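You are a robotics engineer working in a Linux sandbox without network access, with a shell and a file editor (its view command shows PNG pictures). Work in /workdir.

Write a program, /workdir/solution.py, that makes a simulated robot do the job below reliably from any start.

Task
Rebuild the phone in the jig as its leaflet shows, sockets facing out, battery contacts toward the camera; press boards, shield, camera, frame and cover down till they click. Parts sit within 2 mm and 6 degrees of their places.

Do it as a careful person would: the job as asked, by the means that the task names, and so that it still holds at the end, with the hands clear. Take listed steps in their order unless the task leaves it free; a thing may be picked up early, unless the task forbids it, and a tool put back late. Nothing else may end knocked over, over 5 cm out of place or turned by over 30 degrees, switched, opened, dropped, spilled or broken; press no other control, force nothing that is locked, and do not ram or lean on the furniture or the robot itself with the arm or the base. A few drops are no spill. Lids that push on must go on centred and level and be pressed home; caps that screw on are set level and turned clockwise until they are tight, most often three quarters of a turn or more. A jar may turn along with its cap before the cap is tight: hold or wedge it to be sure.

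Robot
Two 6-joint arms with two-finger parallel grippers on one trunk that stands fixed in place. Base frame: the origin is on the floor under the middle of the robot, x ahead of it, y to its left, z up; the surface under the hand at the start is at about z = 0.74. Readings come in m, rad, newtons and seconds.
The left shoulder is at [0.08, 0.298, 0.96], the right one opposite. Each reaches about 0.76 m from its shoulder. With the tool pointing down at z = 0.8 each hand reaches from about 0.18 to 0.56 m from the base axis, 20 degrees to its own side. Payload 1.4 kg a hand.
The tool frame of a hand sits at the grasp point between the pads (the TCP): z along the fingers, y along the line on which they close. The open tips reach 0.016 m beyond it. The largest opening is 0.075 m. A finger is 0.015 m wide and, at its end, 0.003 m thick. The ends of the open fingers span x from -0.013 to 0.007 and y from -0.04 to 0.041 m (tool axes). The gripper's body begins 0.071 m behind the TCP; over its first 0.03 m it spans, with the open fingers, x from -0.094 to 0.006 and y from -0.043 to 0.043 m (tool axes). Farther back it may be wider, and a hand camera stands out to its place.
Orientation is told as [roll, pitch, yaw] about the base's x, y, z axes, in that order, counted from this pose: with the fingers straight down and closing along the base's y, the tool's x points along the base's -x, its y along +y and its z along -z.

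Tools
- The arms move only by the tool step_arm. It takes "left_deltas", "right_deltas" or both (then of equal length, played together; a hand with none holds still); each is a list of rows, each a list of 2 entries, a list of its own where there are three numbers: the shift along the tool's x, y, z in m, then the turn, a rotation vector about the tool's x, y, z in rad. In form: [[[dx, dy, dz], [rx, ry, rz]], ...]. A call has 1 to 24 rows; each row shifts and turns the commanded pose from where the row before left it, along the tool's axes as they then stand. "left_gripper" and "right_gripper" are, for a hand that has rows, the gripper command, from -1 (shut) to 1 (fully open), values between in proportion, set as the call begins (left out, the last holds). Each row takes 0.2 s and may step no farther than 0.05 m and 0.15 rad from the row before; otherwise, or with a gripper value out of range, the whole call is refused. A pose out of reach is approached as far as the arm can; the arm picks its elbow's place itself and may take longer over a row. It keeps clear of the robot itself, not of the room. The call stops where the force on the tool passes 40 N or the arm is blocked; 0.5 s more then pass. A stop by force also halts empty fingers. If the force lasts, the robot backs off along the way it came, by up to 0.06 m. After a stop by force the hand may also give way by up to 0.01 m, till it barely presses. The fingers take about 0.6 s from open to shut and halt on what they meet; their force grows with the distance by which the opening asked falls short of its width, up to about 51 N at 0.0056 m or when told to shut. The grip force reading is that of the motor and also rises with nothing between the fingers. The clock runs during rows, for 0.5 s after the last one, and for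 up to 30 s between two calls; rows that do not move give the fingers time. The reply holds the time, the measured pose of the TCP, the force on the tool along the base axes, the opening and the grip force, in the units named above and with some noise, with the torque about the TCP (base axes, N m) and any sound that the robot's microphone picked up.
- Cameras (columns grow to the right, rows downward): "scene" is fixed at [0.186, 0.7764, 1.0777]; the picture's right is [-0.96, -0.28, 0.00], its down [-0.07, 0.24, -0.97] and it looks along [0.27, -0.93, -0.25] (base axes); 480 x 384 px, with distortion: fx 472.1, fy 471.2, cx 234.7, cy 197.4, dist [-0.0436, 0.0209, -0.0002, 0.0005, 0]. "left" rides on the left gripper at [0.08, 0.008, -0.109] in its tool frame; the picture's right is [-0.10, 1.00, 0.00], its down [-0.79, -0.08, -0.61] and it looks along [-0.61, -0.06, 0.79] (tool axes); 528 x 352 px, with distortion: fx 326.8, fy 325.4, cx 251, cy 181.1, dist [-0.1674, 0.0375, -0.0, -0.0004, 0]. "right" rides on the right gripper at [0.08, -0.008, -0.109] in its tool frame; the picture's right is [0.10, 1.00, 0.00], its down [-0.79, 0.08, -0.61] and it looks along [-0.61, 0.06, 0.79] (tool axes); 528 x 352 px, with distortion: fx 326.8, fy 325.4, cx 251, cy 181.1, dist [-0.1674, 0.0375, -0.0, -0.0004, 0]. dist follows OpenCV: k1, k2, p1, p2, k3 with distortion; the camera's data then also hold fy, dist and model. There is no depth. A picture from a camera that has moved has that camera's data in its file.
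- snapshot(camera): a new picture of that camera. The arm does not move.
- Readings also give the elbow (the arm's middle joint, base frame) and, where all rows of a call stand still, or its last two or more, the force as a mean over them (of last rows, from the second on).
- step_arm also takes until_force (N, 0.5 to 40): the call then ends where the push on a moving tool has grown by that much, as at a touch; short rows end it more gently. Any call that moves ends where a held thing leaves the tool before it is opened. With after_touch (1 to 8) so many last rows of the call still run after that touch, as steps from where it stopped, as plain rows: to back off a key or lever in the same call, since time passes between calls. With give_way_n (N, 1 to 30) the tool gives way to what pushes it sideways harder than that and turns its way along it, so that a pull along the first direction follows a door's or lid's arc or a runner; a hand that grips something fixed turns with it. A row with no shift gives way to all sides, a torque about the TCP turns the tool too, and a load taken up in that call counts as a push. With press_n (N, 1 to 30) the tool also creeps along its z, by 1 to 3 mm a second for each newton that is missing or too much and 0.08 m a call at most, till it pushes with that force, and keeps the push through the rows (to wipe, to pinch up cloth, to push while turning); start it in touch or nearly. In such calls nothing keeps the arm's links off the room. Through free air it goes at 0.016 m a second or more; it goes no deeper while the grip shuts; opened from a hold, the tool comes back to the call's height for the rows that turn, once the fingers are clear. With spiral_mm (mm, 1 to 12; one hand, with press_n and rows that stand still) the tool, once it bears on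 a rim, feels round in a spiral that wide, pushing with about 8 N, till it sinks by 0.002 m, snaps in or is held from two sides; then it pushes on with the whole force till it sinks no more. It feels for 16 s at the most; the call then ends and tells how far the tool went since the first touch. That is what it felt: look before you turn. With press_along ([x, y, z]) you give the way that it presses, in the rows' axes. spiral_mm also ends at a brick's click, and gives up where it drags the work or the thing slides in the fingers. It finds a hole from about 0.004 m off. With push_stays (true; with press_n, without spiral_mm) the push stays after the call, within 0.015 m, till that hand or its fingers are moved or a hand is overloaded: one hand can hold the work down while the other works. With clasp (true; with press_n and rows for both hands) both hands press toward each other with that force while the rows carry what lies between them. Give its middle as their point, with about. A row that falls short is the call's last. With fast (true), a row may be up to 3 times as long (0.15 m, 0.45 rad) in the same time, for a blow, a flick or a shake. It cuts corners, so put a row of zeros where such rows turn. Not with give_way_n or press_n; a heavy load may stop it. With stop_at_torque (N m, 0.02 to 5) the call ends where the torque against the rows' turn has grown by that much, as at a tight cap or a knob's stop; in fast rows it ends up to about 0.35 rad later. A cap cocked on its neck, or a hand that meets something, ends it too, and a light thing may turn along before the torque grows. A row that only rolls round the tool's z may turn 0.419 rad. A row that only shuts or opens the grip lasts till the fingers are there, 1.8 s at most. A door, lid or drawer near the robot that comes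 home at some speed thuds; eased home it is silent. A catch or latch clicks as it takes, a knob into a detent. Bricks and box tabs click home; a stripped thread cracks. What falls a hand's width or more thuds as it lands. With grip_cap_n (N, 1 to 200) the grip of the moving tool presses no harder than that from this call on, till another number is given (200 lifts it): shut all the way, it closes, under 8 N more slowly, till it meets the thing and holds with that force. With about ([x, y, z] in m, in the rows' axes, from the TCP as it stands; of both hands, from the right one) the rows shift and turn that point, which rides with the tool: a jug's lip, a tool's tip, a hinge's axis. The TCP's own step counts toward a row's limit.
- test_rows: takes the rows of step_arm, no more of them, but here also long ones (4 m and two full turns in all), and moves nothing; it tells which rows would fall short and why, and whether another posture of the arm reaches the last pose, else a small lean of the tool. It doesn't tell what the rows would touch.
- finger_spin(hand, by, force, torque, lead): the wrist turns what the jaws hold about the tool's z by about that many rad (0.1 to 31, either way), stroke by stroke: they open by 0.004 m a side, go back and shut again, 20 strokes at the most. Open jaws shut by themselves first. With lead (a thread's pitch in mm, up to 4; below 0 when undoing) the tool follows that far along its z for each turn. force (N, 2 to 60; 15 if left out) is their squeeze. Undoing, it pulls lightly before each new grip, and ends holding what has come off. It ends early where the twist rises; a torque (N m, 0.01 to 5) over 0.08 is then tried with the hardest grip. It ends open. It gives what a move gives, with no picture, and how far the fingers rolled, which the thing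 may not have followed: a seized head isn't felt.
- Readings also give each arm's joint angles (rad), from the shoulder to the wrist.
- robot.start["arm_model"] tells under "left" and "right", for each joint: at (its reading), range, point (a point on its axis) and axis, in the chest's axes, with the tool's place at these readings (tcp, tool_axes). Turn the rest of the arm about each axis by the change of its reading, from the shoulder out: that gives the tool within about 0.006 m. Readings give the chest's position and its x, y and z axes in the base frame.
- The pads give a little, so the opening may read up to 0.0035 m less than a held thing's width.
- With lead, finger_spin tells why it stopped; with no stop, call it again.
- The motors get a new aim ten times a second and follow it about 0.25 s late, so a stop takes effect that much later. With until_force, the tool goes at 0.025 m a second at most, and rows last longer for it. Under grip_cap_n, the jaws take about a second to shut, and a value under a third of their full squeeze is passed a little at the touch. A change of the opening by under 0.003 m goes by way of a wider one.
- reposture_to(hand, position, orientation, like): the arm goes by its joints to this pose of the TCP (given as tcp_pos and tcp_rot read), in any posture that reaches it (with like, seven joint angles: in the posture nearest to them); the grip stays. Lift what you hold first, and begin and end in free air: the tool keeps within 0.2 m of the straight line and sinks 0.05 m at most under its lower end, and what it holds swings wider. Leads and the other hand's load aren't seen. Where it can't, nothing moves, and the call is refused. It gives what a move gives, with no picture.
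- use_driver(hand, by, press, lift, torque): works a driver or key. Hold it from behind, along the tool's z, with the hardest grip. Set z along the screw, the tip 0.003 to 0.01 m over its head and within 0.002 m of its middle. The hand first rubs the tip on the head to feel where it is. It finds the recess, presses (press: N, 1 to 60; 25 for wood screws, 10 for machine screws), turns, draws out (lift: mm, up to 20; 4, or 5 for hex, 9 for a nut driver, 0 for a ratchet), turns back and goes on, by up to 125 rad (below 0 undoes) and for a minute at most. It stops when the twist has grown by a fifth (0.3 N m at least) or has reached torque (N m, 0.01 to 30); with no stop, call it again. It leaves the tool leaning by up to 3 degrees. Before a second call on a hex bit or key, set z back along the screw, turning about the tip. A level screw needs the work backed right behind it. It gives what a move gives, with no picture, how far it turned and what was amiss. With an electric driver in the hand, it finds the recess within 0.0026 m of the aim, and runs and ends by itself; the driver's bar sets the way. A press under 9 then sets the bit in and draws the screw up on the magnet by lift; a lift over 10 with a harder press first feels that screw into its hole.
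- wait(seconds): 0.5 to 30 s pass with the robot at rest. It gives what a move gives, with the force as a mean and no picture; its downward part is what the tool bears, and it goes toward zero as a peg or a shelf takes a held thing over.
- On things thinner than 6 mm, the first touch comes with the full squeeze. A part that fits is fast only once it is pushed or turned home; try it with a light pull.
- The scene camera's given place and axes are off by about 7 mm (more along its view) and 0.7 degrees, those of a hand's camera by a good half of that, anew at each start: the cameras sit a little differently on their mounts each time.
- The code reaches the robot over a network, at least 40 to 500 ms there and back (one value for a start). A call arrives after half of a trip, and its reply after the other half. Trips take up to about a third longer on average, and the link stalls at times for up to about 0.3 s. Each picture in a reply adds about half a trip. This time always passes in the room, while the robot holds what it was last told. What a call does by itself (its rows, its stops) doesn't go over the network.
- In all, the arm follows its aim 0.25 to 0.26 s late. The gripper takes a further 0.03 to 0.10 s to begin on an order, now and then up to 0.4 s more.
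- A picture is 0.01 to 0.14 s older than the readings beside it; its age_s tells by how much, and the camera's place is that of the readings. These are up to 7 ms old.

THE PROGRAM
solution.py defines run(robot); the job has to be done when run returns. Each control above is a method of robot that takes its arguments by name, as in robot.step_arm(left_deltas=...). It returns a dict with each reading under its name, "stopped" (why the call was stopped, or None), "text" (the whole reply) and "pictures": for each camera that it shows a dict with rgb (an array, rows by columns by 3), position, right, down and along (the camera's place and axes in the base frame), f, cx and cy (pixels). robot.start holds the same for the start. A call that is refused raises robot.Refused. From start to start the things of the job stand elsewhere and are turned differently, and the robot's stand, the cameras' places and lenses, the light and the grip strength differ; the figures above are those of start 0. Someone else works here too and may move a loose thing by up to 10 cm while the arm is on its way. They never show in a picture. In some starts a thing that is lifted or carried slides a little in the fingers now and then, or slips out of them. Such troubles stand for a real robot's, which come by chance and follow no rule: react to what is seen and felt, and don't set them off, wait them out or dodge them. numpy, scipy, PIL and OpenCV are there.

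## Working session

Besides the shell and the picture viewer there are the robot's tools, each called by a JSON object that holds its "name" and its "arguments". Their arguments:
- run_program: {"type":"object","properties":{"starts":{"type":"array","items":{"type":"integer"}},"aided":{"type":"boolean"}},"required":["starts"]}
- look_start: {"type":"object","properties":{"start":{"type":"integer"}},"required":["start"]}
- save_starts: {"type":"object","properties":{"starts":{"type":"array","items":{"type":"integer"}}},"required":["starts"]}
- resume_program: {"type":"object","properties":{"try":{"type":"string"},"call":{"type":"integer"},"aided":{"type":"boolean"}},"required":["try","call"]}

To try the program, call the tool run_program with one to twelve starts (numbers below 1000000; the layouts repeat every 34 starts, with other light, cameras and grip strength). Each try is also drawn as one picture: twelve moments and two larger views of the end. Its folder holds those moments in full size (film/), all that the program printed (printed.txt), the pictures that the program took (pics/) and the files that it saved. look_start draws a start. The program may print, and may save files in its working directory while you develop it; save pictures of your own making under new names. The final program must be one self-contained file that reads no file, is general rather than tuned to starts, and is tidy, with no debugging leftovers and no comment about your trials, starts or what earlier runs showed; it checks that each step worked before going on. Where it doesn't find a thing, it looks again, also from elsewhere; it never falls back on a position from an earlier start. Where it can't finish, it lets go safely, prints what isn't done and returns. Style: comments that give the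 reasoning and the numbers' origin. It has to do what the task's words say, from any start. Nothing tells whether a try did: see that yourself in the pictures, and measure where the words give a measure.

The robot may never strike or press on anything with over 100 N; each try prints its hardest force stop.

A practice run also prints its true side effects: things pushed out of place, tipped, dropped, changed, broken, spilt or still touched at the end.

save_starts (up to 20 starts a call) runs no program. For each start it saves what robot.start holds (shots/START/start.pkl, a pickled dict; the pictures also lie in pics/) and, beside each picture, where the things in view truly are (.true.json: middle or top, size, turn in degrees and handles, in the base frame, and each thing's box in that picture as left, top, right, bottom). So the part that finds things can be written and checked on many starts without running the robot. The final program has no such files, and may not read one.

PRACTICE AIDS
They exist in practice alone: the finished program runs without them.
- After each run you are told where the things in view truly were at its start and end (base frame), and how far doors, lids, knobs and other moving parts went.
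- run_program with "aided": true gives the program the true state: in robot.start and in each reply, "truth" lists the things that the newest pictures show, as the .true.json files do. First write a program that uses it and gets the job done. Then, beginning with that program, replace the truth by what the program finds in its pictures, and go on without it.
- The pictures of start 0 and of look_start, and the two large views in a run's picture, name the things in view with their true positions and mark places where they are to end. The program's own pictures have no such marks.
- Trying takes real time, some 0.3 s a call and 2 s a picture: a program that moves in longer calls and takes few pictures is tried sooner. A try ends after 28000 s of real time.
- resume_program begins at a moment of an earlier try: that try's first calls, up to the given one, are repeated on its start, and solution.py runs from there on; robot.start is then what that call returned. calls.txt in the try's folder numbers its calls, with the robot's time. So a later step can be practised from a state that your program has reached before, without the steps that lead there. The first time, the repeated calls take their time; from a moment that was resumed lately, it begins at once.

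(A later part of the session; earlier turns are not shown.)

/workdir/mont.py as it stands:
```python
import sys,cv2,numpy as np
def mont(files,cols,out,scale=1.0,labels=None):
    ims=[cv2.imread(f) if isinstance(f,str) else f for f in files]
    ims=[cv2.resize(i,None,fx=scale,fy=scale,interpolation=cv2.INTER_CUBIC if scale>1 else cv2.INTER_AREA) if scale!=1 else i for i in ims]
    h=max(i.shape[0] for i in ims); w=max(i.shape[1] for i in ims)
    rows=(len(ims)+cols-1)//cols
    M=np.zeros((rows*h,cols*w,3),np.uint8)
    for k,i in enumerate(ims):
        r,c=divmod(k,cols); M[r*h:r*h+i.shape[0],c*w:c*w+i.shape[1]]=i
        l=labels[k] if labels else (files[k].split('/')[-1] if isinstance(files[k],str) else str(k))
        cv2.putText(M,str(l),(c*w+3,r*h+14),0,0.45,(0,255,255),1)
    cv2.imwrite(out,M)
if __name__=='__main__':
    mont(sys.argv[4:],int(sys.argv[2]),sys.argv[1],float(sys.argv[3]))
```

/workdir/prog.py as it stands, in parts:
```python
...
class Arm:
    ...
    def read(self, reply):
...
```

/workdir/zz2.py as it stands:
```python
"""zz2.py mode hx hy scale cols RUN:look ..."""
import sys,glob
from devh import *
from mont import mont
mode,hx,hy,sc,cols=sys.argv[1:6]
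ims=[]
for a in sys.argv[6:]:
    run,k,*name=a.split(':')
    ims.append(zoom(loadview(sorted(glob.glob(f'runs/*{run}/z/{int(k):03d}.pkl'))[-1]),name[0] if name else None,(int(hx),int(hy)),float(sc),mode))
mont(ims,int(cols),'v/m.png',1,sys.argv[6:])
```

```bash
cd /workdir; awk '/^TAMP\[234/,/^SEARCH/' runs/069_start161/printed.txt | grep -v '^  weigh\|^ gain' | head -70 | cut -c1-230
```

```text
TAMP[234]
   TRUTH[234] buzzer xy [33.9 -2.7] yaw 186.0 tilt 90 [0.739, 0.752] chassis [0.573, 0.098, 0.767] -90.0
 look[236] l 0.2s q0.56 d [ 0.2  0.2  0.5  0.1  0.  -0. ] jig0.71 cha0.52 fin0.72 ear0.59
.look[236]  edge [-4.8  2.9 50.4  0.5 -0.1  0.4] F [-8.   4.4 -0.9] tips [-0.  -0.1  1.4] 7.7
  creep[239] (0.3 0.9 10.6) (0.8 0.3 2.9) (0.4 -1.0 -1.5) rot [-0.3  0.4 -0.1]
 look[240] l 0.4s q0.68 d [-0.2  0.3  0.4 -0.   0.1  0. ] jig0.70 cha0.67 fin0.69 ear0.55
.look[240]  edge [ 0.4 -1.2  7.7 -0.5  0.4 -0.3] F [ 0.2 -1.3  0.6] tips [-0.  -0.1  1.4] 7.7
  creep[250] (0.2 -1.5 4.2) (0.3 -3.2 -1.3) (1.0 -1.6 -1.1) (1.0 -1.5 -1.1) (1.6 -0.3 -0.2) (1.8 0.1 -0.0) (1.6 1.1 -0.7) (0.2 -1.2 -3.8) (0.1 -1.0 -2.4) (-0.2 -1.0 -2.5) (1.3 2.0 3.1) rot [-0.   0.2  0.1]
 look[251] l 0.4s q0.67 d [ 0.4 -0.5 -0.8 -0.1 -0.  -0.1] jig0.69 cha0.67 fin0.72 ear0.49
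.look[251]  edge [ 2.   2.3  5.5 -0.1  0.2 -0.2] F [ 2.8 -1.3 -0.8] tips [-0.  -0.1  1.4] 7.7
  creep[253] (2.0 2.4 2.2) (1.4 1.5 -0.5) (0.7 0.6 -0.9) rot [-0.5  0.4 -0.2]
 look[254] l 0.5s q0.70 d [-0.9  0.1 -1.1  0.   0.1  0. ] jig0.75 cha0.69 fin0.75 ear0.52
.look[254]  edge [ 0.5 -0.5  1.7 -0.7  0.4 -0.2] F [ 8.2 -3.5 -0.5] tips [-0.1 -0.1  1.5] 7.7
hover[254]  edge [ 0.5 -0.5  1.7 -0.7  0.4 -0.2] F [ 8.2 -3.5 -0.5] tips [-0.1 -0.1  1.5] 7.7
 look[256] l 0.5s q0.69 d [ 0.2 -0.2  0.4 -0.1 -0.  -0. ] jig0.76 cha0.69 fin0.75 ear0.54
.look[256]  edge [ 0.4 -0.6  1.7 -1.   0.3 -0.2] F [ 1.2 -1.4  0.3] tips [-0.1 -0.1  1.5] 7.7
  steer[256] (0.5 -0.5 1.7|4.0 8.0 -0.5) (0.1 -1.2 0.6|1.5 1.1 0.3)
.push[257] [0 0] 1.5 edge [-1.3 -2.7 -2.6 -1.3  0.6  0.1] F [ 3.8 -2.3  1.3] tips [-0.1 -0.1  1.5] 7.7
.push[258] [0 0] 3 edge [-2.  -4.6 -3.  -1.7  0.7  0.2] F [-2.4  1.1  1.6] tips [-0.1 -0.1  1.5] 7.7
.push[259] [0 0] 4.5 edge [-2.  -4.6 -3.7 -1.7  0.7  0.1] F [ 2.3 -0.9  3.2] tips [-0.1 -0.1  1.5] 7.7
.push[260] [0 0] 6 edge [-2.2 -5.  -4.4 -1.7  0.7  0.1] F [-2.1  0.2  4.5] tips [-0.1 -0.1  1.5] 7.7
  relax[261] F4.5 (0.3 -0.0 2.6|-0.2)
  lift[264] F4.5 (0.3 -0.0 2.6|-0.2) (1.4 -0.3 7.4|-0.9) (4.7 -0.9 17.0|-1.8) (6.3 -1.7 37.3|-2.1)
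TAMPED[264]
 look[266] l 0.7s q0.26 d [-1.9 -1.3  4.2 -0.  -0.   0.1] jig0.37 cha0.25 buz0.16 fin0.72 ear0.52
 look[268] l 0.9s q0.66 d [0.5 0.  0.1 0.  0.  0. ] jig0.67 cha0.67 buz0.14 fin0.76 ear0.42
 look[270] l 0.5s q0.69 d [-0.6  0.1 -1.3 -0.2 -0.  -0.2] jig0.77 cha0.68 buz0.23 fin0.73 ear0.52
 look[272] l 0.8s q0.72 d [ 0.2 -0.1  0.2  0.2 -0.3 -0.2] jig0.35 cha0.77 buz0.26 fin0.75 ear0.56
INSPECT[272] buzzer [-0.1  0.   0.   0.   0.   0. ] sd [1.  1.  0.7 4.  4.  3. ] False 0
   TRUTH[272] buzzer xy [33.9 -2.7] yaw 186.0 tilt 90 [0.739, 0.752] chassis [0.573, 0.098, 0.767] -90.0
the buzzer is not in its place
RECOVER[272] 7.7
   TRUTH[272] earphone socket xy [ 47.6 -32.4] yaw 15.0 tilt 5 [0.811, 0.817] chassis [0.573, 0.098, 0.767] -90.0
.ck 272 t=376.6 real=675
 look[274] l 0.4s q0.66 d [-0.8  0.7 -1.4  0.   0.1  0. ] jig0.60 cha0.67 fin0.74 ear0.56
.look[274]  edge [ 0.4 -5.  31.9 -1.5  0.5  0.1] F [ 9.7 -3.7 -0.8] tips [-0.1 -0.2  1.5] 7.7
  creep[278] (2.6 4.7 18.3) (-0.3 1.9 10.3) (-0.4 1.4 5.5) (-0.8 -1.1 0.6) rot [ 0.2 -0.1 -0.1]
 look[279] l 0.3s q0.66 d [ 1.4 -0.6  2.4  0.1 -0.1 -0. ] jig0.54 cha0.67 fin0.75 ear0.60
.look[279]  edge [ 0.1  0.2 13.   0.4 -0.1 -0.2] F [-2.4  0.7  0. ] tips [-0.1 -0.2  1.5] 7.7
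  creep[281] (0.1 0.5 9.0) (0.2 -0.1 3.3) (0.6 -0.3 0.6) rot [-0.  -0.2 -0. ]
 look[282] l 0.5s q0.65 d [-0.3  0.5  0.2  0.1 -0.   0.1] jig0.53 cha0.65 fin0.76 ear0.45
.look[282]  edge [-0.1 -0.8  5.  -0.1 -0.1  0.2] F [-0.6 -1.2  0.8] tips [-0.1 -0.3  1.5] 7.7
hover[282]  edge [-0.1 -0.8  5.  -0.1 -0.1  0.2] F [-0.6 -1.2  0.8] tips [-0.1 -0.3  1.5] 7.7
 look[288] l 0.5s q0.66 d [-0.4 -0.3  0.1  0.  -0.   0.1] jig0.56 cha0.67 fin0.74 ear0.55
.look[288]  edge [ 0.5  0.   1.7 -0.3 -0.3  0.6] F [-4.4  0.6  2.7] tips [-0.1 -0.3  1.5] 7.7
  steer[288] (-0.1 -0.8 5.0|1.2 -0.7 0.8) (-0.8 -1.5 2.4|-0.5 -2.1 0.5) (-0.8 -1.4 2.1|-2.5 -4.3 1.4) (0.4 0.6 2.0|-0.1 -1.4 1.7) (0.2 1.1 2.2|0.9 1.3 3.1) (0.1 0.7 1.8|-0.8 -4.4 2.7)
 look[294] l 0.7s q0.66 d [-0.6 -0.9  0.2 -0.1 -0.  -0.1] jig0.55 cha0.67 fin0.72 ear0.56
.look[294]  edge [ 0.3  0.1  1.8 -0.4  0.1 -0.2] F [-1.6  0.6  2.7] tips [-0.2 -0.4  1.6] 7.7
  steer[294] (0.5 0.0 1.7|-0.8 -4.4 2.7) (0.2 0.4 1.6|-0.7 -4.2 4.1) (0.1 0.4 1.7|0.7 -0.2 3.8) (-0.7 0.5 1.7|-1.7 -3.5 3.3) (-0.5 0.2 1.4|-1.4 -6.4 3.0) (-0.6 0.6 1.7|-0.7 -1.6 2.7)
 look[298] l 0.6s q0.66 d [-0.2 -0.3  0.5 -0.  -0.  -0.1] jig0.54 cha0.66 fin0.73 ear0.58
.look[298]  edge [ 0.4  0.   1.7 -0.5  0.1 -0.2] F [-3.7  0.8  4.7] tips [-0.2 -0.4  1.6] 7.7
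  steer[298] (0.3 0.1 1.8|-0.7 -1.6 2.7) (0.4 -0.1 1.4|-0.8 -3.4 4.6) (0.4 -0.1 1.4|-1.6 -3.9 3.5) (0.4 -0.1 1.4|-1.0 -3.6 4.7)
 look[304] l 0.5s q0.66 d [-0.4 -0.3  0.4 -0.  -0.  -0. ] jig0.52 cha0.67 fin0.75 ear0.54
.look[304]  edge [ 0.4  0.1  1.7 -0.6  0.  -0.3] F [-2.3 -0.1  5.1] tips [-0.2 -0.5  1.6] 7.7
  steer[304] (0.4 0.0 1.7|-1.0 -3.6 4.7) (0.4 0.0 1.7|-0.7 -3.5 3.7) (0.4 0.1 1.6|-0.8 -3.7 3.9) (0.4 0.2 1.4|-0.5 -2.0 4.8) (0.5 -0.1 1.5|-1.5 -3.2 3.9) (0.4 0.1 1.5|-0.0 -2.3 5.1)
 look[307] l 0.6s q0.66 d [-0.3 -0.7  0.4 -0.1 -0.  -0.1] jig0.54 cha0.67 fin0.73 ear0.54
.look[307]  edge [ 0.4  0.1  1.7 -0.7  0.1 -0.3] F [-7.7  1.   4.6] tips [-0.2 -0.5  1.6] 7.7
  steer[307] (0.4 0.1 1.7|-0.0 -2.3 5.1) (0.4 -0.1 1.6|-2.2 -4.1 4.6) (-0.0 0.0 1.5|-1.4 -7.6 4.6)
 look[313] l 0.7s q0.66 d [-0.5 -0.1  0.1 -0.  -0.   0.1] jig0.56 cha0.67 fin0.69 ear0.54
.look[313]  edge [ 0.4  0.   1.6 -0.3 -0.  -0.2] F [-2.5  0.4  5.9] tips [-0.2 -0.6  1.6] 7.7
  steer[313] (0.4 0.1 1.7|-1.4 -7.6 4.6) (0.6 -0.2 1.6|-3.0 -6.9 4.2) (0.7 0.3 1.6|-0.4 -2.0 6.1) (0.7 0.1 1.5|-0.5 -3.4 6.8) (0.7 0.1 1.6|-0.8 -3.3 5.7) (0.7 0.2 1.8|-0.5 -2.5 5.9)
 look[319] l 0.7s q0.67 d [-0.5 -0.8  0.2 -0.1 -0.  -0.1] jig0.56 cha0.68 fin0.72 ear0.53
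.look[319]  edge [ 0.3  0.   1.6 -0.1  0.  -0.2] F [ 0.1 -1.1  4.9] tips [-0.2 -0.6  1.7] 7.7
  steer[319] (0.4 0.0 1.6|-0.5 -2.5 5.9) (0.5 0.2 1.7|1.4 0.4 7.5) (0.4 -0.3 1.6|-1.1 -4.0 4.2) (0.4 -0.1 1.6|0.6 -1.8 4.7) (0.2 0.0 1.5|1.1 -1.5 6.2) (-0.1 0.2 1.6|1.1 0.0 4.9)
 look[325] l 0.6s q0.67 d [-0.3 -0.4  1.   0.  -0.  -0. ] jig0.55 cha0.68 fin0.72 ear0.55
.look[325]  edge [ 0.3  0.1  1.5 -0.4  0.  -0.2] F [-9.8  1.4  6.9] tips [-0.2 -0.7  1.7] 7.7
  steer[325] (0.3 0.0 1.6|1.1 0.0 4.9) (0.5 -0.0 1.3|-0.0 -0.1 5.9) (0.5 -0.3 1.2|-1.3 -6.6 5.2) (0.3 -0.1 1.1|-2.9 -5.2 6.8) (0.3 -0.1 0.8|-2.6 -8.6 6.1) (0.3 -0.1 0.7|-1.9 -9.7 6.9)
 look[331] l 0.4s q0.67 d [-0.5 -0.8 -0.1 -0.1 -0.1 -0.1] jig0.55 cha0.68 fin0.72 ear0.52
.look[331]  edge [ 0.3  0.1  1.5 -0.6  0.1 -0.2] F [-0.5 -1.1  5.6] tips [-0.2 -0.8  1.7] 7.7
  steer[331] (0.3 0.1 1.5|-2.0 -9.7 6.9) (0.4 0.3 1.7|-0.9 -4.8 7.8) (0.3 0.2 2.1|-0.0 -2.2 5.3) (0.5 0.3 2.0|0.9 -1.2 6.9) (0.2 0.0 1.9|-1.7 -4.2 6.2) (-0.1 0.2 2.0|1.1 -0.6 5.6)
```

```bash
cd /workdir; awk '/^pick\[126/,/^TAMP\[234/' runs/069_start161/printed.txt | grep -v '^  weigh\|^ gain' | cut -c1-230 | tail -75
```

```text
 look[128] l 0.1s q0.86 d [ 2.1 -0.7  0.4  0.3  0.  -0.1] whi0.90 buz0.78 cam0.61 ear0.93 fin0.79
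  creep[135] (1.6 5.2 15.2) (-1.9 0.8 3.8) (-3.5 -1.1 -1.4) (-3.2 -1.1 -1.6) (-2.0 0.1 -0.6) (-0.0 2.6 0.8) (0.1 1.9 0.4) rot [ 0.5 -0.8  0.1]
 look[136] l 0.4s q0.78 d [ 0.  -0.6  0.3  0.1 -0.1  0. ] whi0.76 buz0.79 cam0.57 ear0.91 por0.72 spe0.92 fin0.80
  creep[139] (0.7 1.7 7.8) (1.3 -0.7 2.8) (1.0 -1.2 0.2) (0.7 -0.8 -0.2) rot [ 0.  -0.3 -0.1]
 look[140] l 0.2s q0.76 d [-0.   0.3 -0.1 -0.1  0.   0.1] whi0.74 buz0.76 cam0.60 ear0.90 por0.69 spe0.91 fin0.79
 look[142] l 0.2s q0.77 d [ 0.   0.1  0.   0.  -0.  -0. ] whi0.76 buz0.58 cam0.62 ear0.90 por0.71 spe0.91 fin0.75
  lift[145] F1.1 (0.2 -0.2 1.3|-3.8) (3.4 -0.9 7.6|-3.0) (3.4 -1.1 26.2|-3.2)
picked[145] tip [-0.1 -1.4  0.7] rot [-0.5  0.1 -0.3] 9.9
.ck 145 t=205.6 real=369
 look[147] l 0.3s q0.63 d [-0.1  1.2  0.2  0.   0.1  0.1] jig0.76 cha0.59 fin0.74 buz0.72
.look[147]  edge [-5.7  2.2 50.3  1.3 -0.9  1.2] F [-9.3  5.  -0.4] tips [-0.1 -1.1  0.6] 9.9
  creep[149] (-0.0 -3.0 3.5) (1.2 -1.0 1.8) rot [-0.7  0.5 -0.2]
 look[150] l 0.4s q0.71 d [-0.3 -0.1 -0.  -0.1 -0.   0. ] jig0.80 cha0.69 fin0.72 buz0.80
.look[150]  edge [ 1.8 -1.  11.4 -1.   0.  -0.2] F [-6.1  2.6  0.8] tips [-0.2 -1.   0.7] 9.9
  creep[160] (1.6 -1.3 7.3) (2.3 0.4 6.0) (3.2 2.6 4.6) (1.8 1.7 1.0) (1.1 0.1 -2.1) (1.1 -0.3 -2.3) (-1.1 -0.8 -2.8) (-1.1 -1.2 -3.0) (-0.2 -0.3 -2.2) (-0.4 -0.6 -2.6) (-0.7 -1.0 -2.6) rot [-0.9  0.7  0. ]
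 look[161] l 0.3s q0.71 d [-0.  -0.3 -0.5 -0.  -0.1 -0.1] jig0.81 cha0.70 fin0.71 buz0.78
.look[161]  edge [-0.2 -1.   1.3 -0.8  0.4 -0.1] F [-4.2  2.   0.2] tips [-0.2 -1.1  0.7] 9.9
hover[161]  edge [-0.2 -1.   1.3 -0.8  0.4 -0.1] F [-4.2  2.   0.2] tips [-0.2 -1.1  0.7] 9.9
 look[165] l 0.4s q0.72 d [-0.3 -0.2 -0.3 -0.1  0.  -0.1] jig0.83 cha0.70 fin0.71 buz0.77
.look[165]  edge [ 0.4  0.2  1.1 -0.3  0.1 -0.1] F [-2.5  0.4 -0.3] tips [-0.2 -1.1  0.7] 9.9
  steer[165] (-0.2 -1.0 1.3|-2.3 -4.1 0.2) (-0.2 -1.1 1.7|-3.0 -5.5 -1.2) (0.4 0.4 1.2|0.7 0.9 -0.7) (0.2 0.3 1.1|-0.6 -2.5 -0.3)
 look[169] l 0.5s q0.72 d [0.2 0.  0.2 0.  0.  0.1] jig0.84 cha0.70 fin0.70 buz0.79
.look[169]  edge [ 0.4  0.4  1.  -0.1 -0.2 -0. ] F [-2.7  1.   1. ] tips [-0.2 -1.1  0.7] 9.9
  steer[169] (0.4 0.2 1.1|-0.6 -2.5 -0.3) (0.5 0.2 1.1|1.3 2.5 0.0) (0.7 0.6 1.2|2.5 5.3 1.0) (0.5 0.1 0.7|-1.2 -2.6 1.0)
rubbed[169]  edge [ 0.4  0.4  1.  -0.1 -0.2 -0. ] F [-2.7  1.   1. ] tips [-0.2 -1.1  0.7] 9.9
  lift[173] F-0.4 (-0.4 -0.0 2.2|-0.9) (3.2 -1.3 14.8|-1.0) (0.9 -0.2 27.7|-3.1)
 look[175] l 0.3s q0.63 d [-0.6  1.1 -0.4  0.1 -0.1  0.1] jig0.73 cha0.60 buz0.77 fin0.78
 look[177] l 0.4s q0.68 d [-0.4  0.2 -0.5  0.1  0.   0.1] jig0.63 cha0.68 buz0.76 fin0.85
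INSPECT[177] buzzer [ 0.3 -0.2  0.1 -4.4 -4.7  0. ] sd [0.2 0.3 0.1 0.6 0.6 0.8] False 0
   TRUTH[177] buzzer xy [0.9 0.3] yaw -7.0 tilt 8 [0.767, 0.774] chassis [0.573, 0.098, 0.767] -90.0
The buzzer lies 0.3 mm and 6.5 degrees off its place.
===== camera
.ck 177 t=244.9 real=451
pick[177] camera left 0 30
 look[179] l 0.2s q0.87 d [ 0.  -0.3 -0.  -0.  -0.   0. ] whi0.90 cam0.62 ear0.81 spe0.94 fin0.81
  creep[182] (1.8 4.7 15.6) (-0.5 1.0 3.6) (-1.3 -0.1 0.6) rot [-0.  -0.3  0.4]
 look[183] l 0.2s q0.77 d [ 0.1  0.1  0.2 -0.  -0.1 -0. ] whi0.78 cam0.60 ear0.85 por0.69 spe0.89 fin0.82
  creep[188] (-1.1 0.0 8.0) (-1.5 -0.3 2.0) (-1.7 -0.3 -0.3) (-0.3 1.6 0.2) (-0.3 1.4 -0.0) (0.6 0.2 -0.3) rot [ 0.2 -0.3  0.1]
 look[189] l 0.2s q0.76 d [ 0.2 -0.1 -0.1 -0.1 -0.   0. ] whi0.76 cam0.62 ear0.85 por0.67 spe0.90 fin0.83
 look[191] l 0.2s q0.77 d [ 0.1 -0.  -0.1 -0.  -0.   0.1] whi0.77 cam0.53 ear0.84 por0.69 spe0.90 fin0.84
  lift[195] F0.9 (0.9 -0.3 2.1|-3.7) (2.6 -0.9 6.9|-1.2) (5.1 -1.5 13.3|-0.5) (3.0 -1.1 30.6|-2.9)
picked[195] tip [ 0.  -0.3  2. ] rot [-0.4 -0.6  1. ] 11.0
.ck 195 t=270.9 real=492
 look[197] l 0.3s q0.63 d [-0.3  0.7 -0.3 -0.   0.1  0.1] jig0.72 cha0.60 fin0.74 cam0.57
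.look[197]  edge [-4.2  1.7 51.7  1.   0.2  0.9] F [ 6.2 -1.9  0.9] tips [-0.  -0.3  2. ] 11.0
  creep[199] (0.4 1.9 10.6) (-0.0 0.0 0.3) rot [-0.1  0.  -0. ]
 look[200] l 0.4s q0.67 d [ 0.1  0.2  0.9 -0.  -0.  -0. ] jig0.76 cha0.66 fin0.78 cam0.61
.look[200]  edge [ 0.   0.3 11.   0.5 -0.  -0.3] F [-1.2  1.3  1.6] tips [-0.  -0.3  2. ] 11.0
  creep[202] (-0.2 0.3 6.9) (-0.6 -1.6 -2.0) (0.0 0.4 0.3) rot [ 0.1  0.1 -0.2]
 look[203] l 0.4s q0.66 d [ 0.2 -0.2 -0.6 -0.   0.   0. ] jig0.76 cha0.65 fin0.76 cam0.63
.look[203]  edge [ 1.   0.8  3.7  0.3  0.1 -0.2] F [ 3.7 -1.6  1. ] tips [-0.1 -0.4  2. ] 11.0
hover[203]  edge [ 1.   0.8  3.7  0.3  0.1 -0.2] F [ 3.7 -1.6  1. ] tips [-0.1 -0.4  2. ] 11.0
   [206] t=286.7  ['heard: snap']
  steer[206] (1.0 0.8 3.7|1.8 3.6 1.0) (0.8 0.1 1.0|2.0 2.3 1.1) (0.8 0.0 0.9|0.4 2.4 1.4) (0.5 -0.4 -0.5|-4.3 -8.3 0.1)
rubbed[206]  edge [ 0.5 -0.4 -0.5  0.1  0.2 -0.1] F [-8.5  3.8  0.1] tips [-0.1 -0.4  2. ] 11.0
  lift[211] F-0.5 (-0.4 -0.9 -0.3|-0.8) (0.2 -1.3 2.9|-0.9) (4.3 -2.6 17.5|-1.2) (4.3 -2.8 34.3|-1.2)
 look[213] l 0.4s q0.68 d [ 0.2  0.  -0.6 -0.1 -0.1  0.1] jig0.74 cha0.66 cam0.82 fin0.72
 look[215] l 0.5s q0.67 d [-0.3  0.  -0.3  0.2  0.1  0.1] jig0.66 cha0.67 cam0.72 fin0.84
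INSPECT[215] camera [-0.   0.2  0.   1.3 -0.9  1.3] sd [0.2 0.3 0.2 1.  1.1 1.3] True 0
   TRUTH[215] camera xy [-0.  -0.1] yaw 1.0 tilt 0 [0.767, 0.775] chassis [0.573, 0.098, 0.767] -90.0
   TRUTH[215] buzzer xy [33.9 -2.7] yaw 186.0 tilt 90 [0.739, 0.752] chassis [0.573, 0.098, 0.767] -90.0
The camera has clicked in 0.2 mm and 2.0 degrees off its place.
===== earphone socket
.ck 215 t=298.3 real=547
pick[215] earphone socket left 0 35
 look[217] l 0.2s q0.89 d [-0.7 -0.5 -1.3 -0.  -0.   0.2] whi0.87 ear0.88 por0.91 spe0.91 fin0.82
  creep[222] (2.2 4.4 13.9) (-1.6 -0.7 2.2) (-1.6 -1.1 0.2) (-2.1 -1.5 -1.9) (-1.4 0.2 -1.2) rot [ 0.3 -0.1  0.5]
 look[223] l 0.3s q0.76 d [ 0.3 -0.  -0.2 -0.1  0.  -0.2] whi0.79 ear0.69 por0.68 spe0.83 fin0.83
  creep[227] (-1.3 0.5 6.0) (-0.7 1.0 3.8) (-0.2 1.1 1.1) (-0.2 1.1 0.8) (-0.0 -0.1 -0.4) rot [ 0.  -0.1  0.2]
 look[228] l 0.2s q0.74 d [ 0.3  0.3 -0.2  0.   0.  -0. ] whi0.76 ear0.65 por0.69 spe0.87 fin0.82
 look[230] l 0.2s q0.75 d [ 0.2  0.2 -0.1  0.1 -0.   0.1] whi0.77 ear0.58 por0.69 spe0.88 fin0.75
  lift[234] F0.2 (1.0 -0.1 1.2|-1.9) (3.8 -0.4 6.6|-3.4) (6.6 -0.2 12.6|-2.6) (6.1 -0.3 31.3|-2.0)
picked[234] tip [ 0.  -0.1  1.4] rot [-0.5 -0.2  0.1] 7.7
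.ck 234 t=324.4 real=582
TAMP[234]
```

```bash
cd /workdir; python3 zz2.py p 70 50 4 3 069_start161:177:buzz 069_start161:200 069_start161:203 069_start161:213:camera 069_start161:215:camera 069_start161:351
```

```text
(no output)
```

View /workdir/v/m.png

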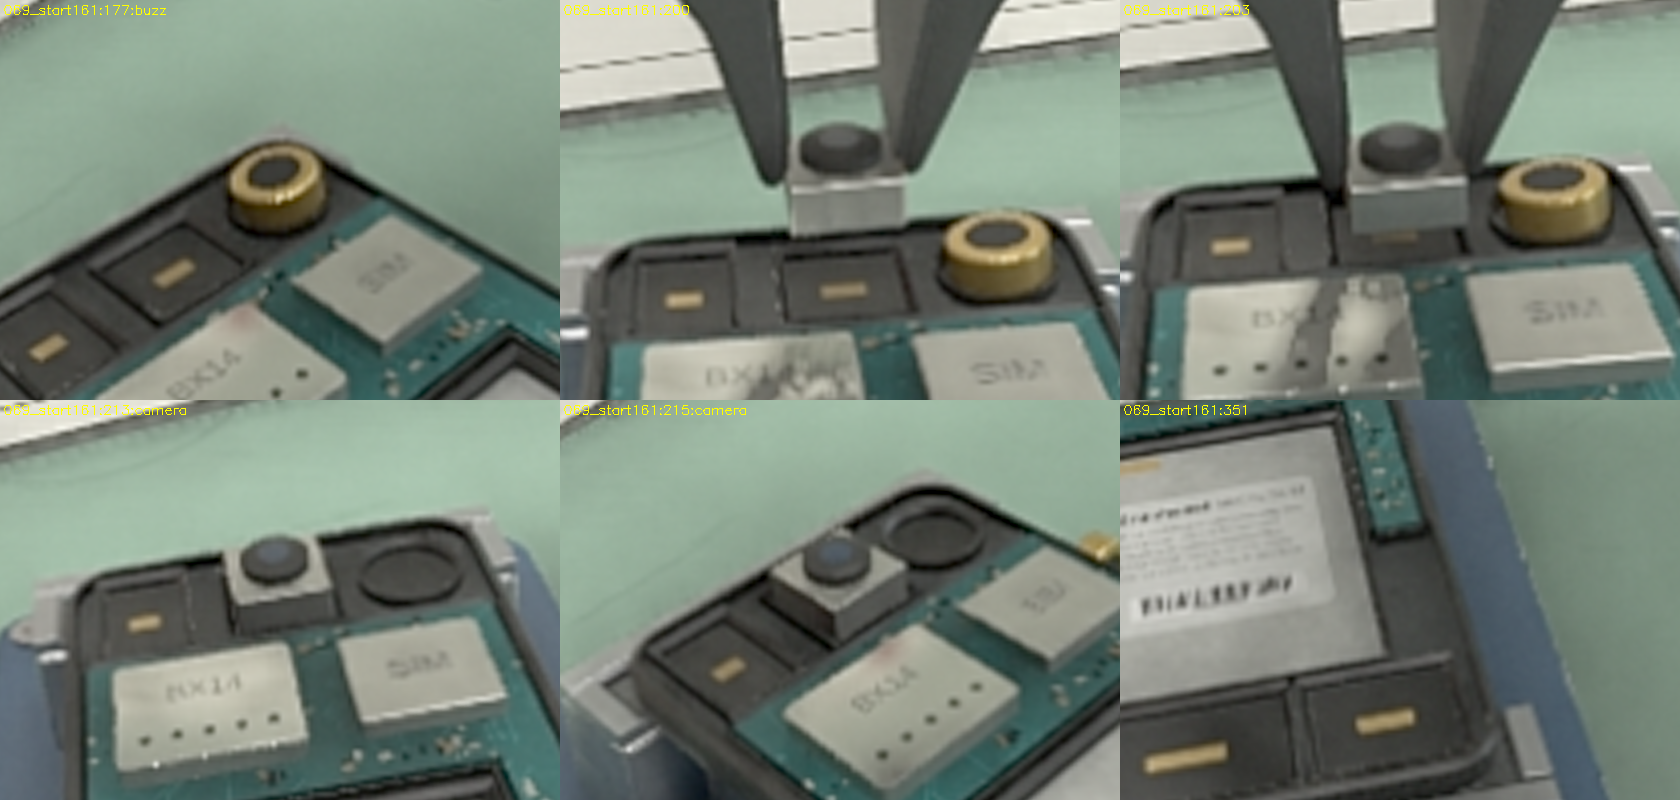

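```bash
cd /workdir; for s in 136 141; do echo == $s; awk '/^===== frame/,/^===== camera|^===== battery/' runs/069_start$s/printed.txt | awk '/^hover/{p=1} p' | grep -v '^  weigh\|^ gain\|^ look\|creep' | head -24 | cut -c1-260; done; grep -n "def frame_shape" -A22 src/b_shapes.py; grep -n "def camera_shape" -A8 src/b_shapes.py
```

```text
== 136
hover[496]  edge [ 0.1  2.3  5.  -6.2  0.  -0. ] F [-1.8  0.6 -0.4] tips [ -0.1 -29.1   0. ] 58.2
.look[505]  edge [ 0.5  4.2  0.1 -6.2  0.1 -0.4] F [ 0.4 -0.7  0.9] tips [ -0.  -29.2  -0. ] 58.2
  steer[505] (0.1 2.3 5.0|-0.6 -1.8 -0.4) (-0.3 2.0 3.7|-2.3 -3.8 0.6) (-0.7 1.7 1.9|-1.3 -3.3 0.7) (1.5 6.3 2.8|0.3 -0.9 1.2) (1.5 5.7 2.3|1.4 -0.1 0.7) (-1.4 2.3 0.0|-0.5 -1.7 0.4) (-0.0 4.4 1.1|-1.5 -2.2 2.1) (0.4 4.0 0.9|0.4 -0.7 1.3) (-0.0 3.9 0.2|0.7 0.4
.look[512]  edge [-0.3 -0.5 -0.8 -5.6  0.2  0.1] F [-0.2  0.2 -0.3] tips [ -0.1 -29.2  -0. ] 58.2
  steer[512] (0.5 4.2 0.1|0.7 0.4 0.9) (-0.1 3.2 -0.2|1.4 1.5 0.4) (-0.5 3.4 0.0|2.5 4.0 0.2) (-0.1 2.8 -0.1|1.3 2.4 -0.6) (-0.2 -1.1 -1.6|1.0 3.0 -1.3) (-0.2 -1.2 -1.6|1.6 2.7 -0.5) (0.2 -1.3 -2.1|-0.2 -0.2 -0.3)
.look[521]  edge [-0.2 -0.4 -0.8 -4.9  0.1  0.2] F [ 2.7 -0.3  0.8] tips [ -0.1 -29.2  -0.1] 58.2
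  steer[521] (-0.7 -0.3 -0.4|0.4 2.5 0.3) (-0.7 -0.2 -0.5|1.3 2.3 -0.0) (-0.7 -0.4 -0.3|1.6 2.3 -0.0) (-0.3 -0.8 -1.0|0.5 2.3 -0.5) (-0.1 -0.9 -1.5|2.0 3.3 0.2) (-0.2 -0.9 -2.0|-1.8 -1.0 0.6) (-0.5 -0.8 -1.8|0.6 2.5 -0.4) (-0.2 -0.9 -2.3|0.3 2.7 0.8)
.look[529]  edge [-0.3 -0.3 -0.8 -3.7  0.   0.2] F [-1.   1.1  0.2] tips [ -0.1 -29.3  -0. ] 58.2
  steer[529] (-0.2 -0.4 -0.8|0.3 2.7 0.8) (0.0 -0.4 -0.9|0.6 2.5 0.4) (0.3 -0.6 -1.2|-1.0 -0.1 0.2) (0.3 -0.6 -1.2|0.6 1.5 1.2) (0.3 -0.6 -1.2|1.3 3.3 1.4) (-0.1 -0.7 -2.2|1.4 2.9 1.1) (0.5 -1.3 -2.8|-2.3 -2.4 0.7) (0.5 -1.3 -2.9|-1.1 -1.0 0.2)
   [535] t=566.9  ['heard: pop']
.look[537]  edge [-0.1 -0.1 -0.7 -2.   0.3 -0. ] F [-1.3  0.3  2.2] tips [ -0.1 -29.3  -0. ] 58.2
  steer[537] (-0.3 -0.3 -0.8|-1.1 -1.0 0.2) (-0.5 -0.1 -0.6|-1.1 0.6 1.3) (-0.3 -0.2 -0.9|-0.6 1.0 0.7) (-0.2 -0.2 -1.6|-1.1 -1.4 1.2) (-0.2 -0.1 -1.4|0.1 0.3 0.4) (-0.3 -0.1 -1.7|1.0 1.4 2.0) (-0.1 -0.1 -3.6|-2.4 -1.2 1.5) (-0.3 -0.0 -3.4|-0.3 -1.3 2.2)
hooked[537]  edge [-0.1 -0.1 -0.7 -2.   0.3 -0. ] F [-1.3  0.3  2.2] tips [ -0.1 -29.3  -0. ] 58.2
.push[538] [0 0] 1.5 edge [ 0.2 -0.5 -2.6 -2.1  0.3 -0.2] F [ 2.1 -0.8  2.1] tips [ -0.1 -29.3  -0. ] 58.2
   [539] t=570.6  ['heard: snap']
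.push[539] [0 0] 3 edge [ 0.5 -0.8 -4.7 -2.2  0.2 -0.1] F [-1.7  2.5  4.2] tips [ -0.1 -29.3  -0. ] 58.2
  relax[540] F4.2 (0.7 -0.4 1.4|0.9)
  lift[545] F1.0 (-3.0 1.6 -1.0|-2.2) (-2.6 1.2 4.9|-0.3) (-1.6 0.6 9.5|-1.9) (-3.4 1.7 27.0|-1.5)
INSPECT[549] frame [-0.1  0.1 -0.1 -0.3  0.  -0.4] sd [0.2 0.2 0.1 0.1 0.2 0.2] True 1
   TRUTH[549] frame xy [-0.1  0.1] yaw 0.0 tilt 0 [0.766, 0.774] chassis [0.523, 0.048, 0.767] -90.0
   TRUTH[549] buzzer xy [-0.1 -0.7] yaw 0.0 tilt 0 [0.767, 0.772] chassis [0.523, 0.048, 0.767] -90.0
The frame has clicked in 0.0 mm and 0.3 degrees off its place.
INSPECT[553] camera [-1.4 -0.5  0.8  1.1  7.8 -0.3] sd [0.3 0.3 0.2 1.4 1.6 2.9] True 1
   TRUTH[553] camera xy [-0.  -0.1] yaw 1.0 tilt 0 [0.767, 0.775] chassis [0.523, 0.048, 0.767] -90.0
== 141
hover[406]  edge [ -9.6 -77.4  80.1 -18.9   0.3   0.4] F [-7.  -6.6 -2.5] tips [ -0.1 -29.8  -2.5] 58.2
SETDOWN[406]
  lift[428] F1.1 (0.3 0.3 0.6|1.1) (2.0 1.0 4.6|-1.1) (4.9 2.4 12.6|-1.2) (4.3 2.4 29.1|-1.4)
pick[428] frame right 0 45
  lift[453] F0.8 (-0.3 0.1 1.8|-2.1) (5.0 3.0 16.8|-0.5) (4.1 2.3 31.3|-1.3)
picked[453] tip [-0.1  0.5 -1. ] rot [ 0.   0.3 -0.1] 58.2
.ck 453 t=604.0 real=1071
.look[455]  edge [ 7.   6.7 50.9 -5.6  0.9 -1.3] F [-9.  -7.3 -0.3] tips [ -0.  -27.4  -1.4] 58.2
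.look[458]  edge [ 1.2  2.9  8.6 -6.1 -0.5  0.2] F [-6.5 -5.5  0.9] tips [ -0.1 -27.4  -1.4] 58.2
.look[467]  edge [-0.2  3.1  2.4 -6.1 -0.1  0. ] F [ 2.3  1.6 -1.6] tips [ -0.1 -27.5  -1.3] 58.2
hover[467]  edge [-0.2  3.1  2.4 -6.1 -0.1  0. ] F [ 2.3  1.6 -1.6] tips [ -0.1 -27.5  -1.3] 58.2
.look[476]  edge [-0.   3.2  0.8 -6.  -0.1 -0. ] F [-7.6 -5.9  0.4] tips [ -0.2 -27.6  -1.2] 58.2
  steer[476] (-0.2 3.1 2.4|-1.5 2.3 -1.6) (-0.3 2.9 1.9|-0.9 0.8 -0.4) (-0.0 3.0 1.8|1.0 0.6 -0.5) (-0.0 3.0 1.9|0.3 -1.4 0.1) (0.1 3.3 1.9|-0.3 -0.4 0.1) (0.1 3.4 1.9|-0.0 -0.6 0.4) (-0.8 4.1 2.2|-0.0 -0.7 0.6) (-1.1 4.3 2.4|-1.3 1.1 1.2) (0.0 3.1 -0.5|5.7 -7
.look[483]  edge [ 1.  -0.6  0.2 -5.9 -0.6 -0.2] F [4.1 3.2 0.2] tips [ -0.2 -27.6  -1.3] 58.2
  steer[483] (-0.0 3.2 0.8|5.7 -7.8 0.4) (0.1 3.0 1.3|-3.2 3.3 0.7) (1.2 1.9 0.2|-1.6 0.7 0.1) (1.0 1.6 0.3|-1.9 3.4 -0.0) (1.4 -1.2 -0.6|3.1 -3.2 -0.4) (1.2 -1.4 -0.8|-0.2 -0.1 0.3) (1.1 -1.4 -0.6|-3.1 4.2 0.2)
.look[487]  edge [-0.2 -0.9 -0.3 -6.  -1.3  0.1] F [1.7 0.1 0.5] tips [ -0.1 -27.5  -1.1] 58.2
  steer[487] (1.0 -0.6 0.2|-3.1 4.2 0.2) (0.7 -1.0 0.1|-0.4 1.1 -0.4) (0.5 -1.1 0.1|-0.8 2.8 -0.4) (-0.3 -1.5 -0.3|-0.0 1.7 0.5)
.look[496]  edge [-0.1 -0.7 -0.3 -5.2 -0.9 -0.1] F [ 0.2  0.1 -0.2] tips [ -0.1 -27.6  -1.1] 58.2
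  steer[496] (-0.2 -0.9 -0.2|-0.4 1.2 -0.7) (0.4 -0.6 -0.0|4.1 -2.1 0.4) (-0.2 -0.6 1.8|-3.2 5.0 -0.3) (-0.3 -1.3 -0.6|5.9 -4.5 -0.4) (-0.4 -1.1 0.1|-2.8 4.6 0.1) (-0.6 -1.3 -1.7|-2.3 3.1 -0.3) (-0.4 -1.5 -2.0|6.5 -5.8 0.8) (-0.9 -1.2 -1.6|-0.1 0.2 -0.2)
.look[504]  edge [-0.3 -0.7 -0.4 -3.9 -0.2  0.1] F [-0.6 -1.1  1.2] tips [ -0.1 -27.7  -1.2] 58.2
  steer[504] (-0.1 -0.7 -0.3|-0.1 0.2 -0.2) (-0.5 -0.9 -1.3|-3.7 3.7 -0.7) (-0.0 -0.8 -1.6|2.3 -2.6 1.0) (0.2 -0.8 -1.8|1.6 -0.8 0.9) (-0.2 -1.0 -1.7|-1.2 1.5 0.9) (-0.1 -1.1 -2.6|-1.6 2.1 1.6) (-1.0 -1.5 -4.0|1.4 -0.3 1.2) (-0.7 -1.3 -4.1|1.1 -0.6 1.2)
.look[512]  edge [-0.1  0.5 -0.7 -2.2  0.3 -0.1] F [1.2 1.2 2.3] tips [ -0.3 -28.6  -1.3] 58.2
  steer[512] (-0.3 -0.7 -0.4|1.1 -0.6 1.2) (0.4 -0.0 -0.5|-1.1 2.3 1.6) (0.5 -0.3 -1.5|-3.9 4.2 0.8) (0.5 -0.3 -2.1|-0.7 1.1 2.1) (0.8 -0.5 -2.8|4.0 -3.9 1.5) (0.3 -0.7 -3.1|0.8 -0.7 2.1) (0.1 -0.8 -3.5|0.2 1.0 1.5) (0.1 -0.8 -3.7|-1.2 1.2 2.3)
hooked[512]  edge [-0.1  0.5 -0.7 -2.2  0.3 -0.1] F [1.2 1.2 2.3] tips [ -0.3 -28.6  -1.3] 58.2
153:def frame_shape():
154-    white = (165, 171, 162)         # top and sides alike: the steps between them show in few lights
155-    left, right, near, far = -25.3, 16.15, -39.3, 8.25      # the battery's window
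156-    deck = outline(span(27.6, 57.75), 6.7, 3)
157-    pieces = [np.vstack([deck[deck[:, 1] > 0], [(-27.6, far), (27.6, far)]]),
158-              np.vstack([deck[deck[:, 1] < 0], [(27.6, near), (-27.6, near)]]),
159-              outline((-27.6, left, near, far), 0, 0), outline((right, 27.6, near, far), 0, 0)]
160-    screws = [(-21.5, 49.55), (-21.5, 13.9), (21.4, 29.75), (21.4, 13.9), (20.35, -42.5), (-0.05, -53.35)]
161-    return [*wall(span(29.7, 59.8), 8.85, [(0, 0, 1.6), (3.45, 0, 1.6)], white, white),
162-            *wall(span(27.6, 57.75), 6.7, [(3.45, 0, 1.2), (6.75, 0, 1.2)], white, white),
163-            *(prism(piece, 6.75, 7.7, white, white) for piece in pieces),
164-            patch(span(6.6, 6, 0, 46.1), 7.7, (70, 55, 58, 1)),
165-            *(patch(span(0.95, 0.95, x, y), 7.7, (65, 68, 62)) for x, y in screws)]
166-
167-
168-def battery_shape():
169-    yellow = (125, 128, 40)
170-    return [block(span(19.7, 22.8), 0, 6.05, (42, 42, 38), (30, 33, 30), 0.85),
171-            patch((-18.75, 18.75, -22.3, -17.3), 6.05, yellow), patch((-11.6, 11.6, -2.1, 6.1), 6.05, yellow),
172-            patch((-17.15, -5.9, 19, 22.7), 6.05, (135, 110, 60))]      # the contacts, at the end of +y
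173-
174-
175-def cover_shape():
137:def camera_shape():
138-    return [block(span(5.9, 5.9), 0, 5.15, SILVER, SILVER_SIDE), disc(4.35, 5.15, 7.1, (45, 45, 45), (28, 28, 28)),
139-            disc(2.35, 7.1, 7.1, (50, 58, 68))]
140-
141-
142-def speaker_shape():
143-    return [block(span(8.35, 6.05), 0, 4.65, (40, 41, 37), (33, 33, 29)),
144-            patch(span(7.35, 5.1), 4.67, (130, 130, 120, 1), 2.6), patch(span(5.55, 3.35), 4.7, (55, 57, 58), 1.9)]
145-
```

```bash
cd /workdir; python3 - <<'E'
import glob,re
for f in sorted(glob.glob('runs/06[4-9]*/printed.txt')):
    L=open(f).read().split('\n'); on=False; out=[]
    for l in L:
        if l.startswith('====='): 
            if on and out: print(f[5:17],' '.join(out[-6:]))
            on=l.endswith('frame'); out=[]
        if on:
            m=re.match(r'\.(look|push)\[(\d+)\].*edge \[(.*?)\] F \[(.*?)\] tips \[(.*?)\]',l)
            if m and not any('SNAP' in o for o in out):
                e=[float(x) for x in m.group(3).split()]; F=m.group(4).split()[2]
                out.append('%s(%.1f %.1f %.1f|%.1f %.1f|%s)'%(m.group(1)[0],*e[:5],F))
            if 'heard' in l and not any('SNAP' in o for o in out): out.append(re.findall("heard: ([a-z, ]+)",l)[0].upper())
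E
grep -n "def chassis_shape" -A22 src/b_shapes.py
```

```text
069_start136 l(-0.2 -0.4 -0.8|-4.9 0.1|0.8) l(-0.3 -0.3 -0.8|-3.7 0.0|0.2) POP l(-0.1 -0.1 -0.7|-2.0 0.3|2.2) p(0.2 -0.5 -2.6|-2.1 0.3|2.1) SNAP
069_start137 l(0.3 -0.5 0.2|-4.2 -0.3|-0.3) l(0.5 -0.5 -0.2|-2.5 -0.3|0.) l(-0.3 -1.1 2.2|-1.3 -0.4|1.3) l(-0.2 -0.0 1.3|0.6 -0.2|2.5) p(-0.2 -0.8 0.6|0.4 -0.2|4.3) SNAP
069_start138 l(0.1 4.1 0.3|-5.4 0.1|1.2) l(-0.3 -1.6 0.7|-5.3 0.1|-0.4) l(-0.2 -1.1 0.5|-4.6 0.1|1.3) l(-0.1 -1.2 0.6|-3.7 0.2|2.3) l(-0.4 -0.5 0.3|-0.6 0.2|3.8) SNAP
069_start139 l(-0.4 2.8 3.6|-6.2 -0.2|0.6) l(-0.8 3.8 0.2|-5.0 -0.2|1.5) l(0.4 0.1 -0.5|-5.7 -0.4|1.) l(0.1 -0.9 -0.3|-4.3 -0.3|0.6) l(0.1 -1.1 -0.2|-3.1 -0.2|2.6) SNAP
069_start140 l(0.1 2.9 5.8|-6.2 -0.3|1.4) l(-0.0 3.4 3.5|-3.0 -0.6|-0.3) l(0.2 -0.9 0.1|-3.2 -0.2|-0.8) l(0.5 -0.6 2.1|-1.4 -0.1|0.2) l(-0.1 0.1 -0.1|-1.2 0.2|2.7) SNAP
069_start141 l(-0.1 -0.7 -0.3|-5.2 -0.9|-0.2) l(-0.3 -0.7 -0.4|-3.9 -0.2|1.2) l(-0.1 0.5 -0.7|-2.2 0.3|2.3) POP p(0.2 0.3 -3.0|-2.4 0.2|2.6) SNAP
069_start142 l(0.0 4.3 0.8|-5.3 -0.1|-0.6) l(-0.1 -0.9 0.5|-4.9 -0.3|-0.5) l(-0.1 -0.8 0.8|-4.6 -0.2|0.4) l(0.1 -0.5 -0.5|-2.9 -0.4|0.8) l(-0.1 -0.7 0.4|-0.7 -0.1|3.3) SNAP
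069_start145 l(0.1 3.9 2.9|-5.9 -0.2|-0.1) l(0.3 0.5 -0.2|-6.6 -0.1|1.) l(0.3 0.1 -0.7|-5.8 0.0|2.9) l(0.4 -0.7 -0.1|-2.0 -0.0|1.3) l(0.2 -0.2 -0.1|-0.9 -0.1|3.8) SNAP
069_start147 l(-0.3 2.7 2.8|-6.3 -0.3|0.7) l(-0.2 4.0 0.9|-3.3 -0.2|0.8) l(0.5 -1.5 0.4|-3.2 -0.2|-0.7) l(0.8 -1.6 0.7|-3.1 0.0|-0.1) l(0.1 -0.6 0.5|-1.6 -0.2|1.8) SNAP
069_start149 l(-0.6 4.5 1.9|-6.3 0.0|0.2) l(0.1 -1.0 -0.5|-6.4 -0.3|-0.5) l(-0.2 -1.0 -0.6|-6.0 -0.4|0.7) l(-0.1 -1.1 -0.4|-4.4 -0.2|1.) l(0.2 -0.8 -0.6|-2.6 -0.2|2.1) SNAP
069_start161 l(-0.7 -0.4 -0.5|-4.8 0.1|-1.4) l(-0.5 -0.5 -0.5|-4.8 0.1|-0.7) l(-0.2 -0.4 -0.4|-4.8 0.2|1.) l(-0.4 -1.2 0.2|-4.1 0.1|1.5) l(-0.2 -0.5 0.1|-0.8 0.2|2.5) SNAP
90:def chassis_shape():
91-    gold, bed, rib, rib_side = (160, 128, 70), (62, 62, 52), (43, 43, 39), (26, 26, 23)
92-    pockets = [(span(6, 8.65, -17.5, 46.5), 0), (span(7.5, 7.5, 0, 46.2), 0), (span(7.1, 7.1, 17.2, 46.85), 7.1),
93-               (span(13.5, 7.85, -10.4, -48.05), 0), (span(10, 7.85, 14.05, -48.05), 0), (span(21, 24.05, -4.45, -15.6), 0)]
94-    bevelled = [(3.1, 0, 0.85), (3.6, 0, 0.85), (4.9, 0, 0.1)]
95-    return [block(span(27.4, 57.5), 0, 3.1, (39, 38, 35), rib_side, 6.6),
96-            *wall(span(27.4, 57.5), 6.6, [(3.1, 0, 1.3), (4.2, 0, 1.3), (5.1, 0.9, 1.3)], rib, rib_side),
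97-            *(piece for limits, radius in pockets for piece in wall(limits, radius, bevelled, rib, rib_side)),
98-            block((-24.7, 24.7, 10.9, 35.6), 3.1, 5, bed, DARK), block((18.6, 24.7, -19.1, 10.9), 3.1, 5, bed, DARK),
99-            patch(span(20.15, 23.2, -4.45, -15.6), 3.11, (135, 137, 135)),
100-            patch(span(15.6, 12.6, -4.4, -15.1), 3.14, (160, 162, 160), 1.5),
101-            patch(span(1.9, 1.05, -17.5, 46.5), 3.14, gold), patch(span(2.45, 1.05, 0, 46.2), 3.14, gold),
102-            patch(span(4.9, 1.05, -10.4, -48.05), 3.14, gold), patch(span(3.5, 1.05, 14.05, -48.05), 3.14, gold)]
103-
104-
105-def white_board_shape():
106-    posts = [(2.8, 4.35, -56, -14), (3.3, 3.3, 40, -14), (5.8, 3.85, 22, -60), (6.35, 4.1, 34, 56),
107-             (3.85, 3.8, -8, -14), (8.4, 3.8, -42, -60), (16.9, 7.1, -46, 54.4), (1.85, 5.9, -24.55, 29.2)]
108-    return [block(span(84.55, 84.55), 0, 5.6, (165, 165, 162), (100, 104, 95), 5.6),
109-            *(block(span(*post), 5.6, 13.5, PINK, PINK_SIDE) for post in posts)]
110-
111-
112-def grey_board_shape():
```

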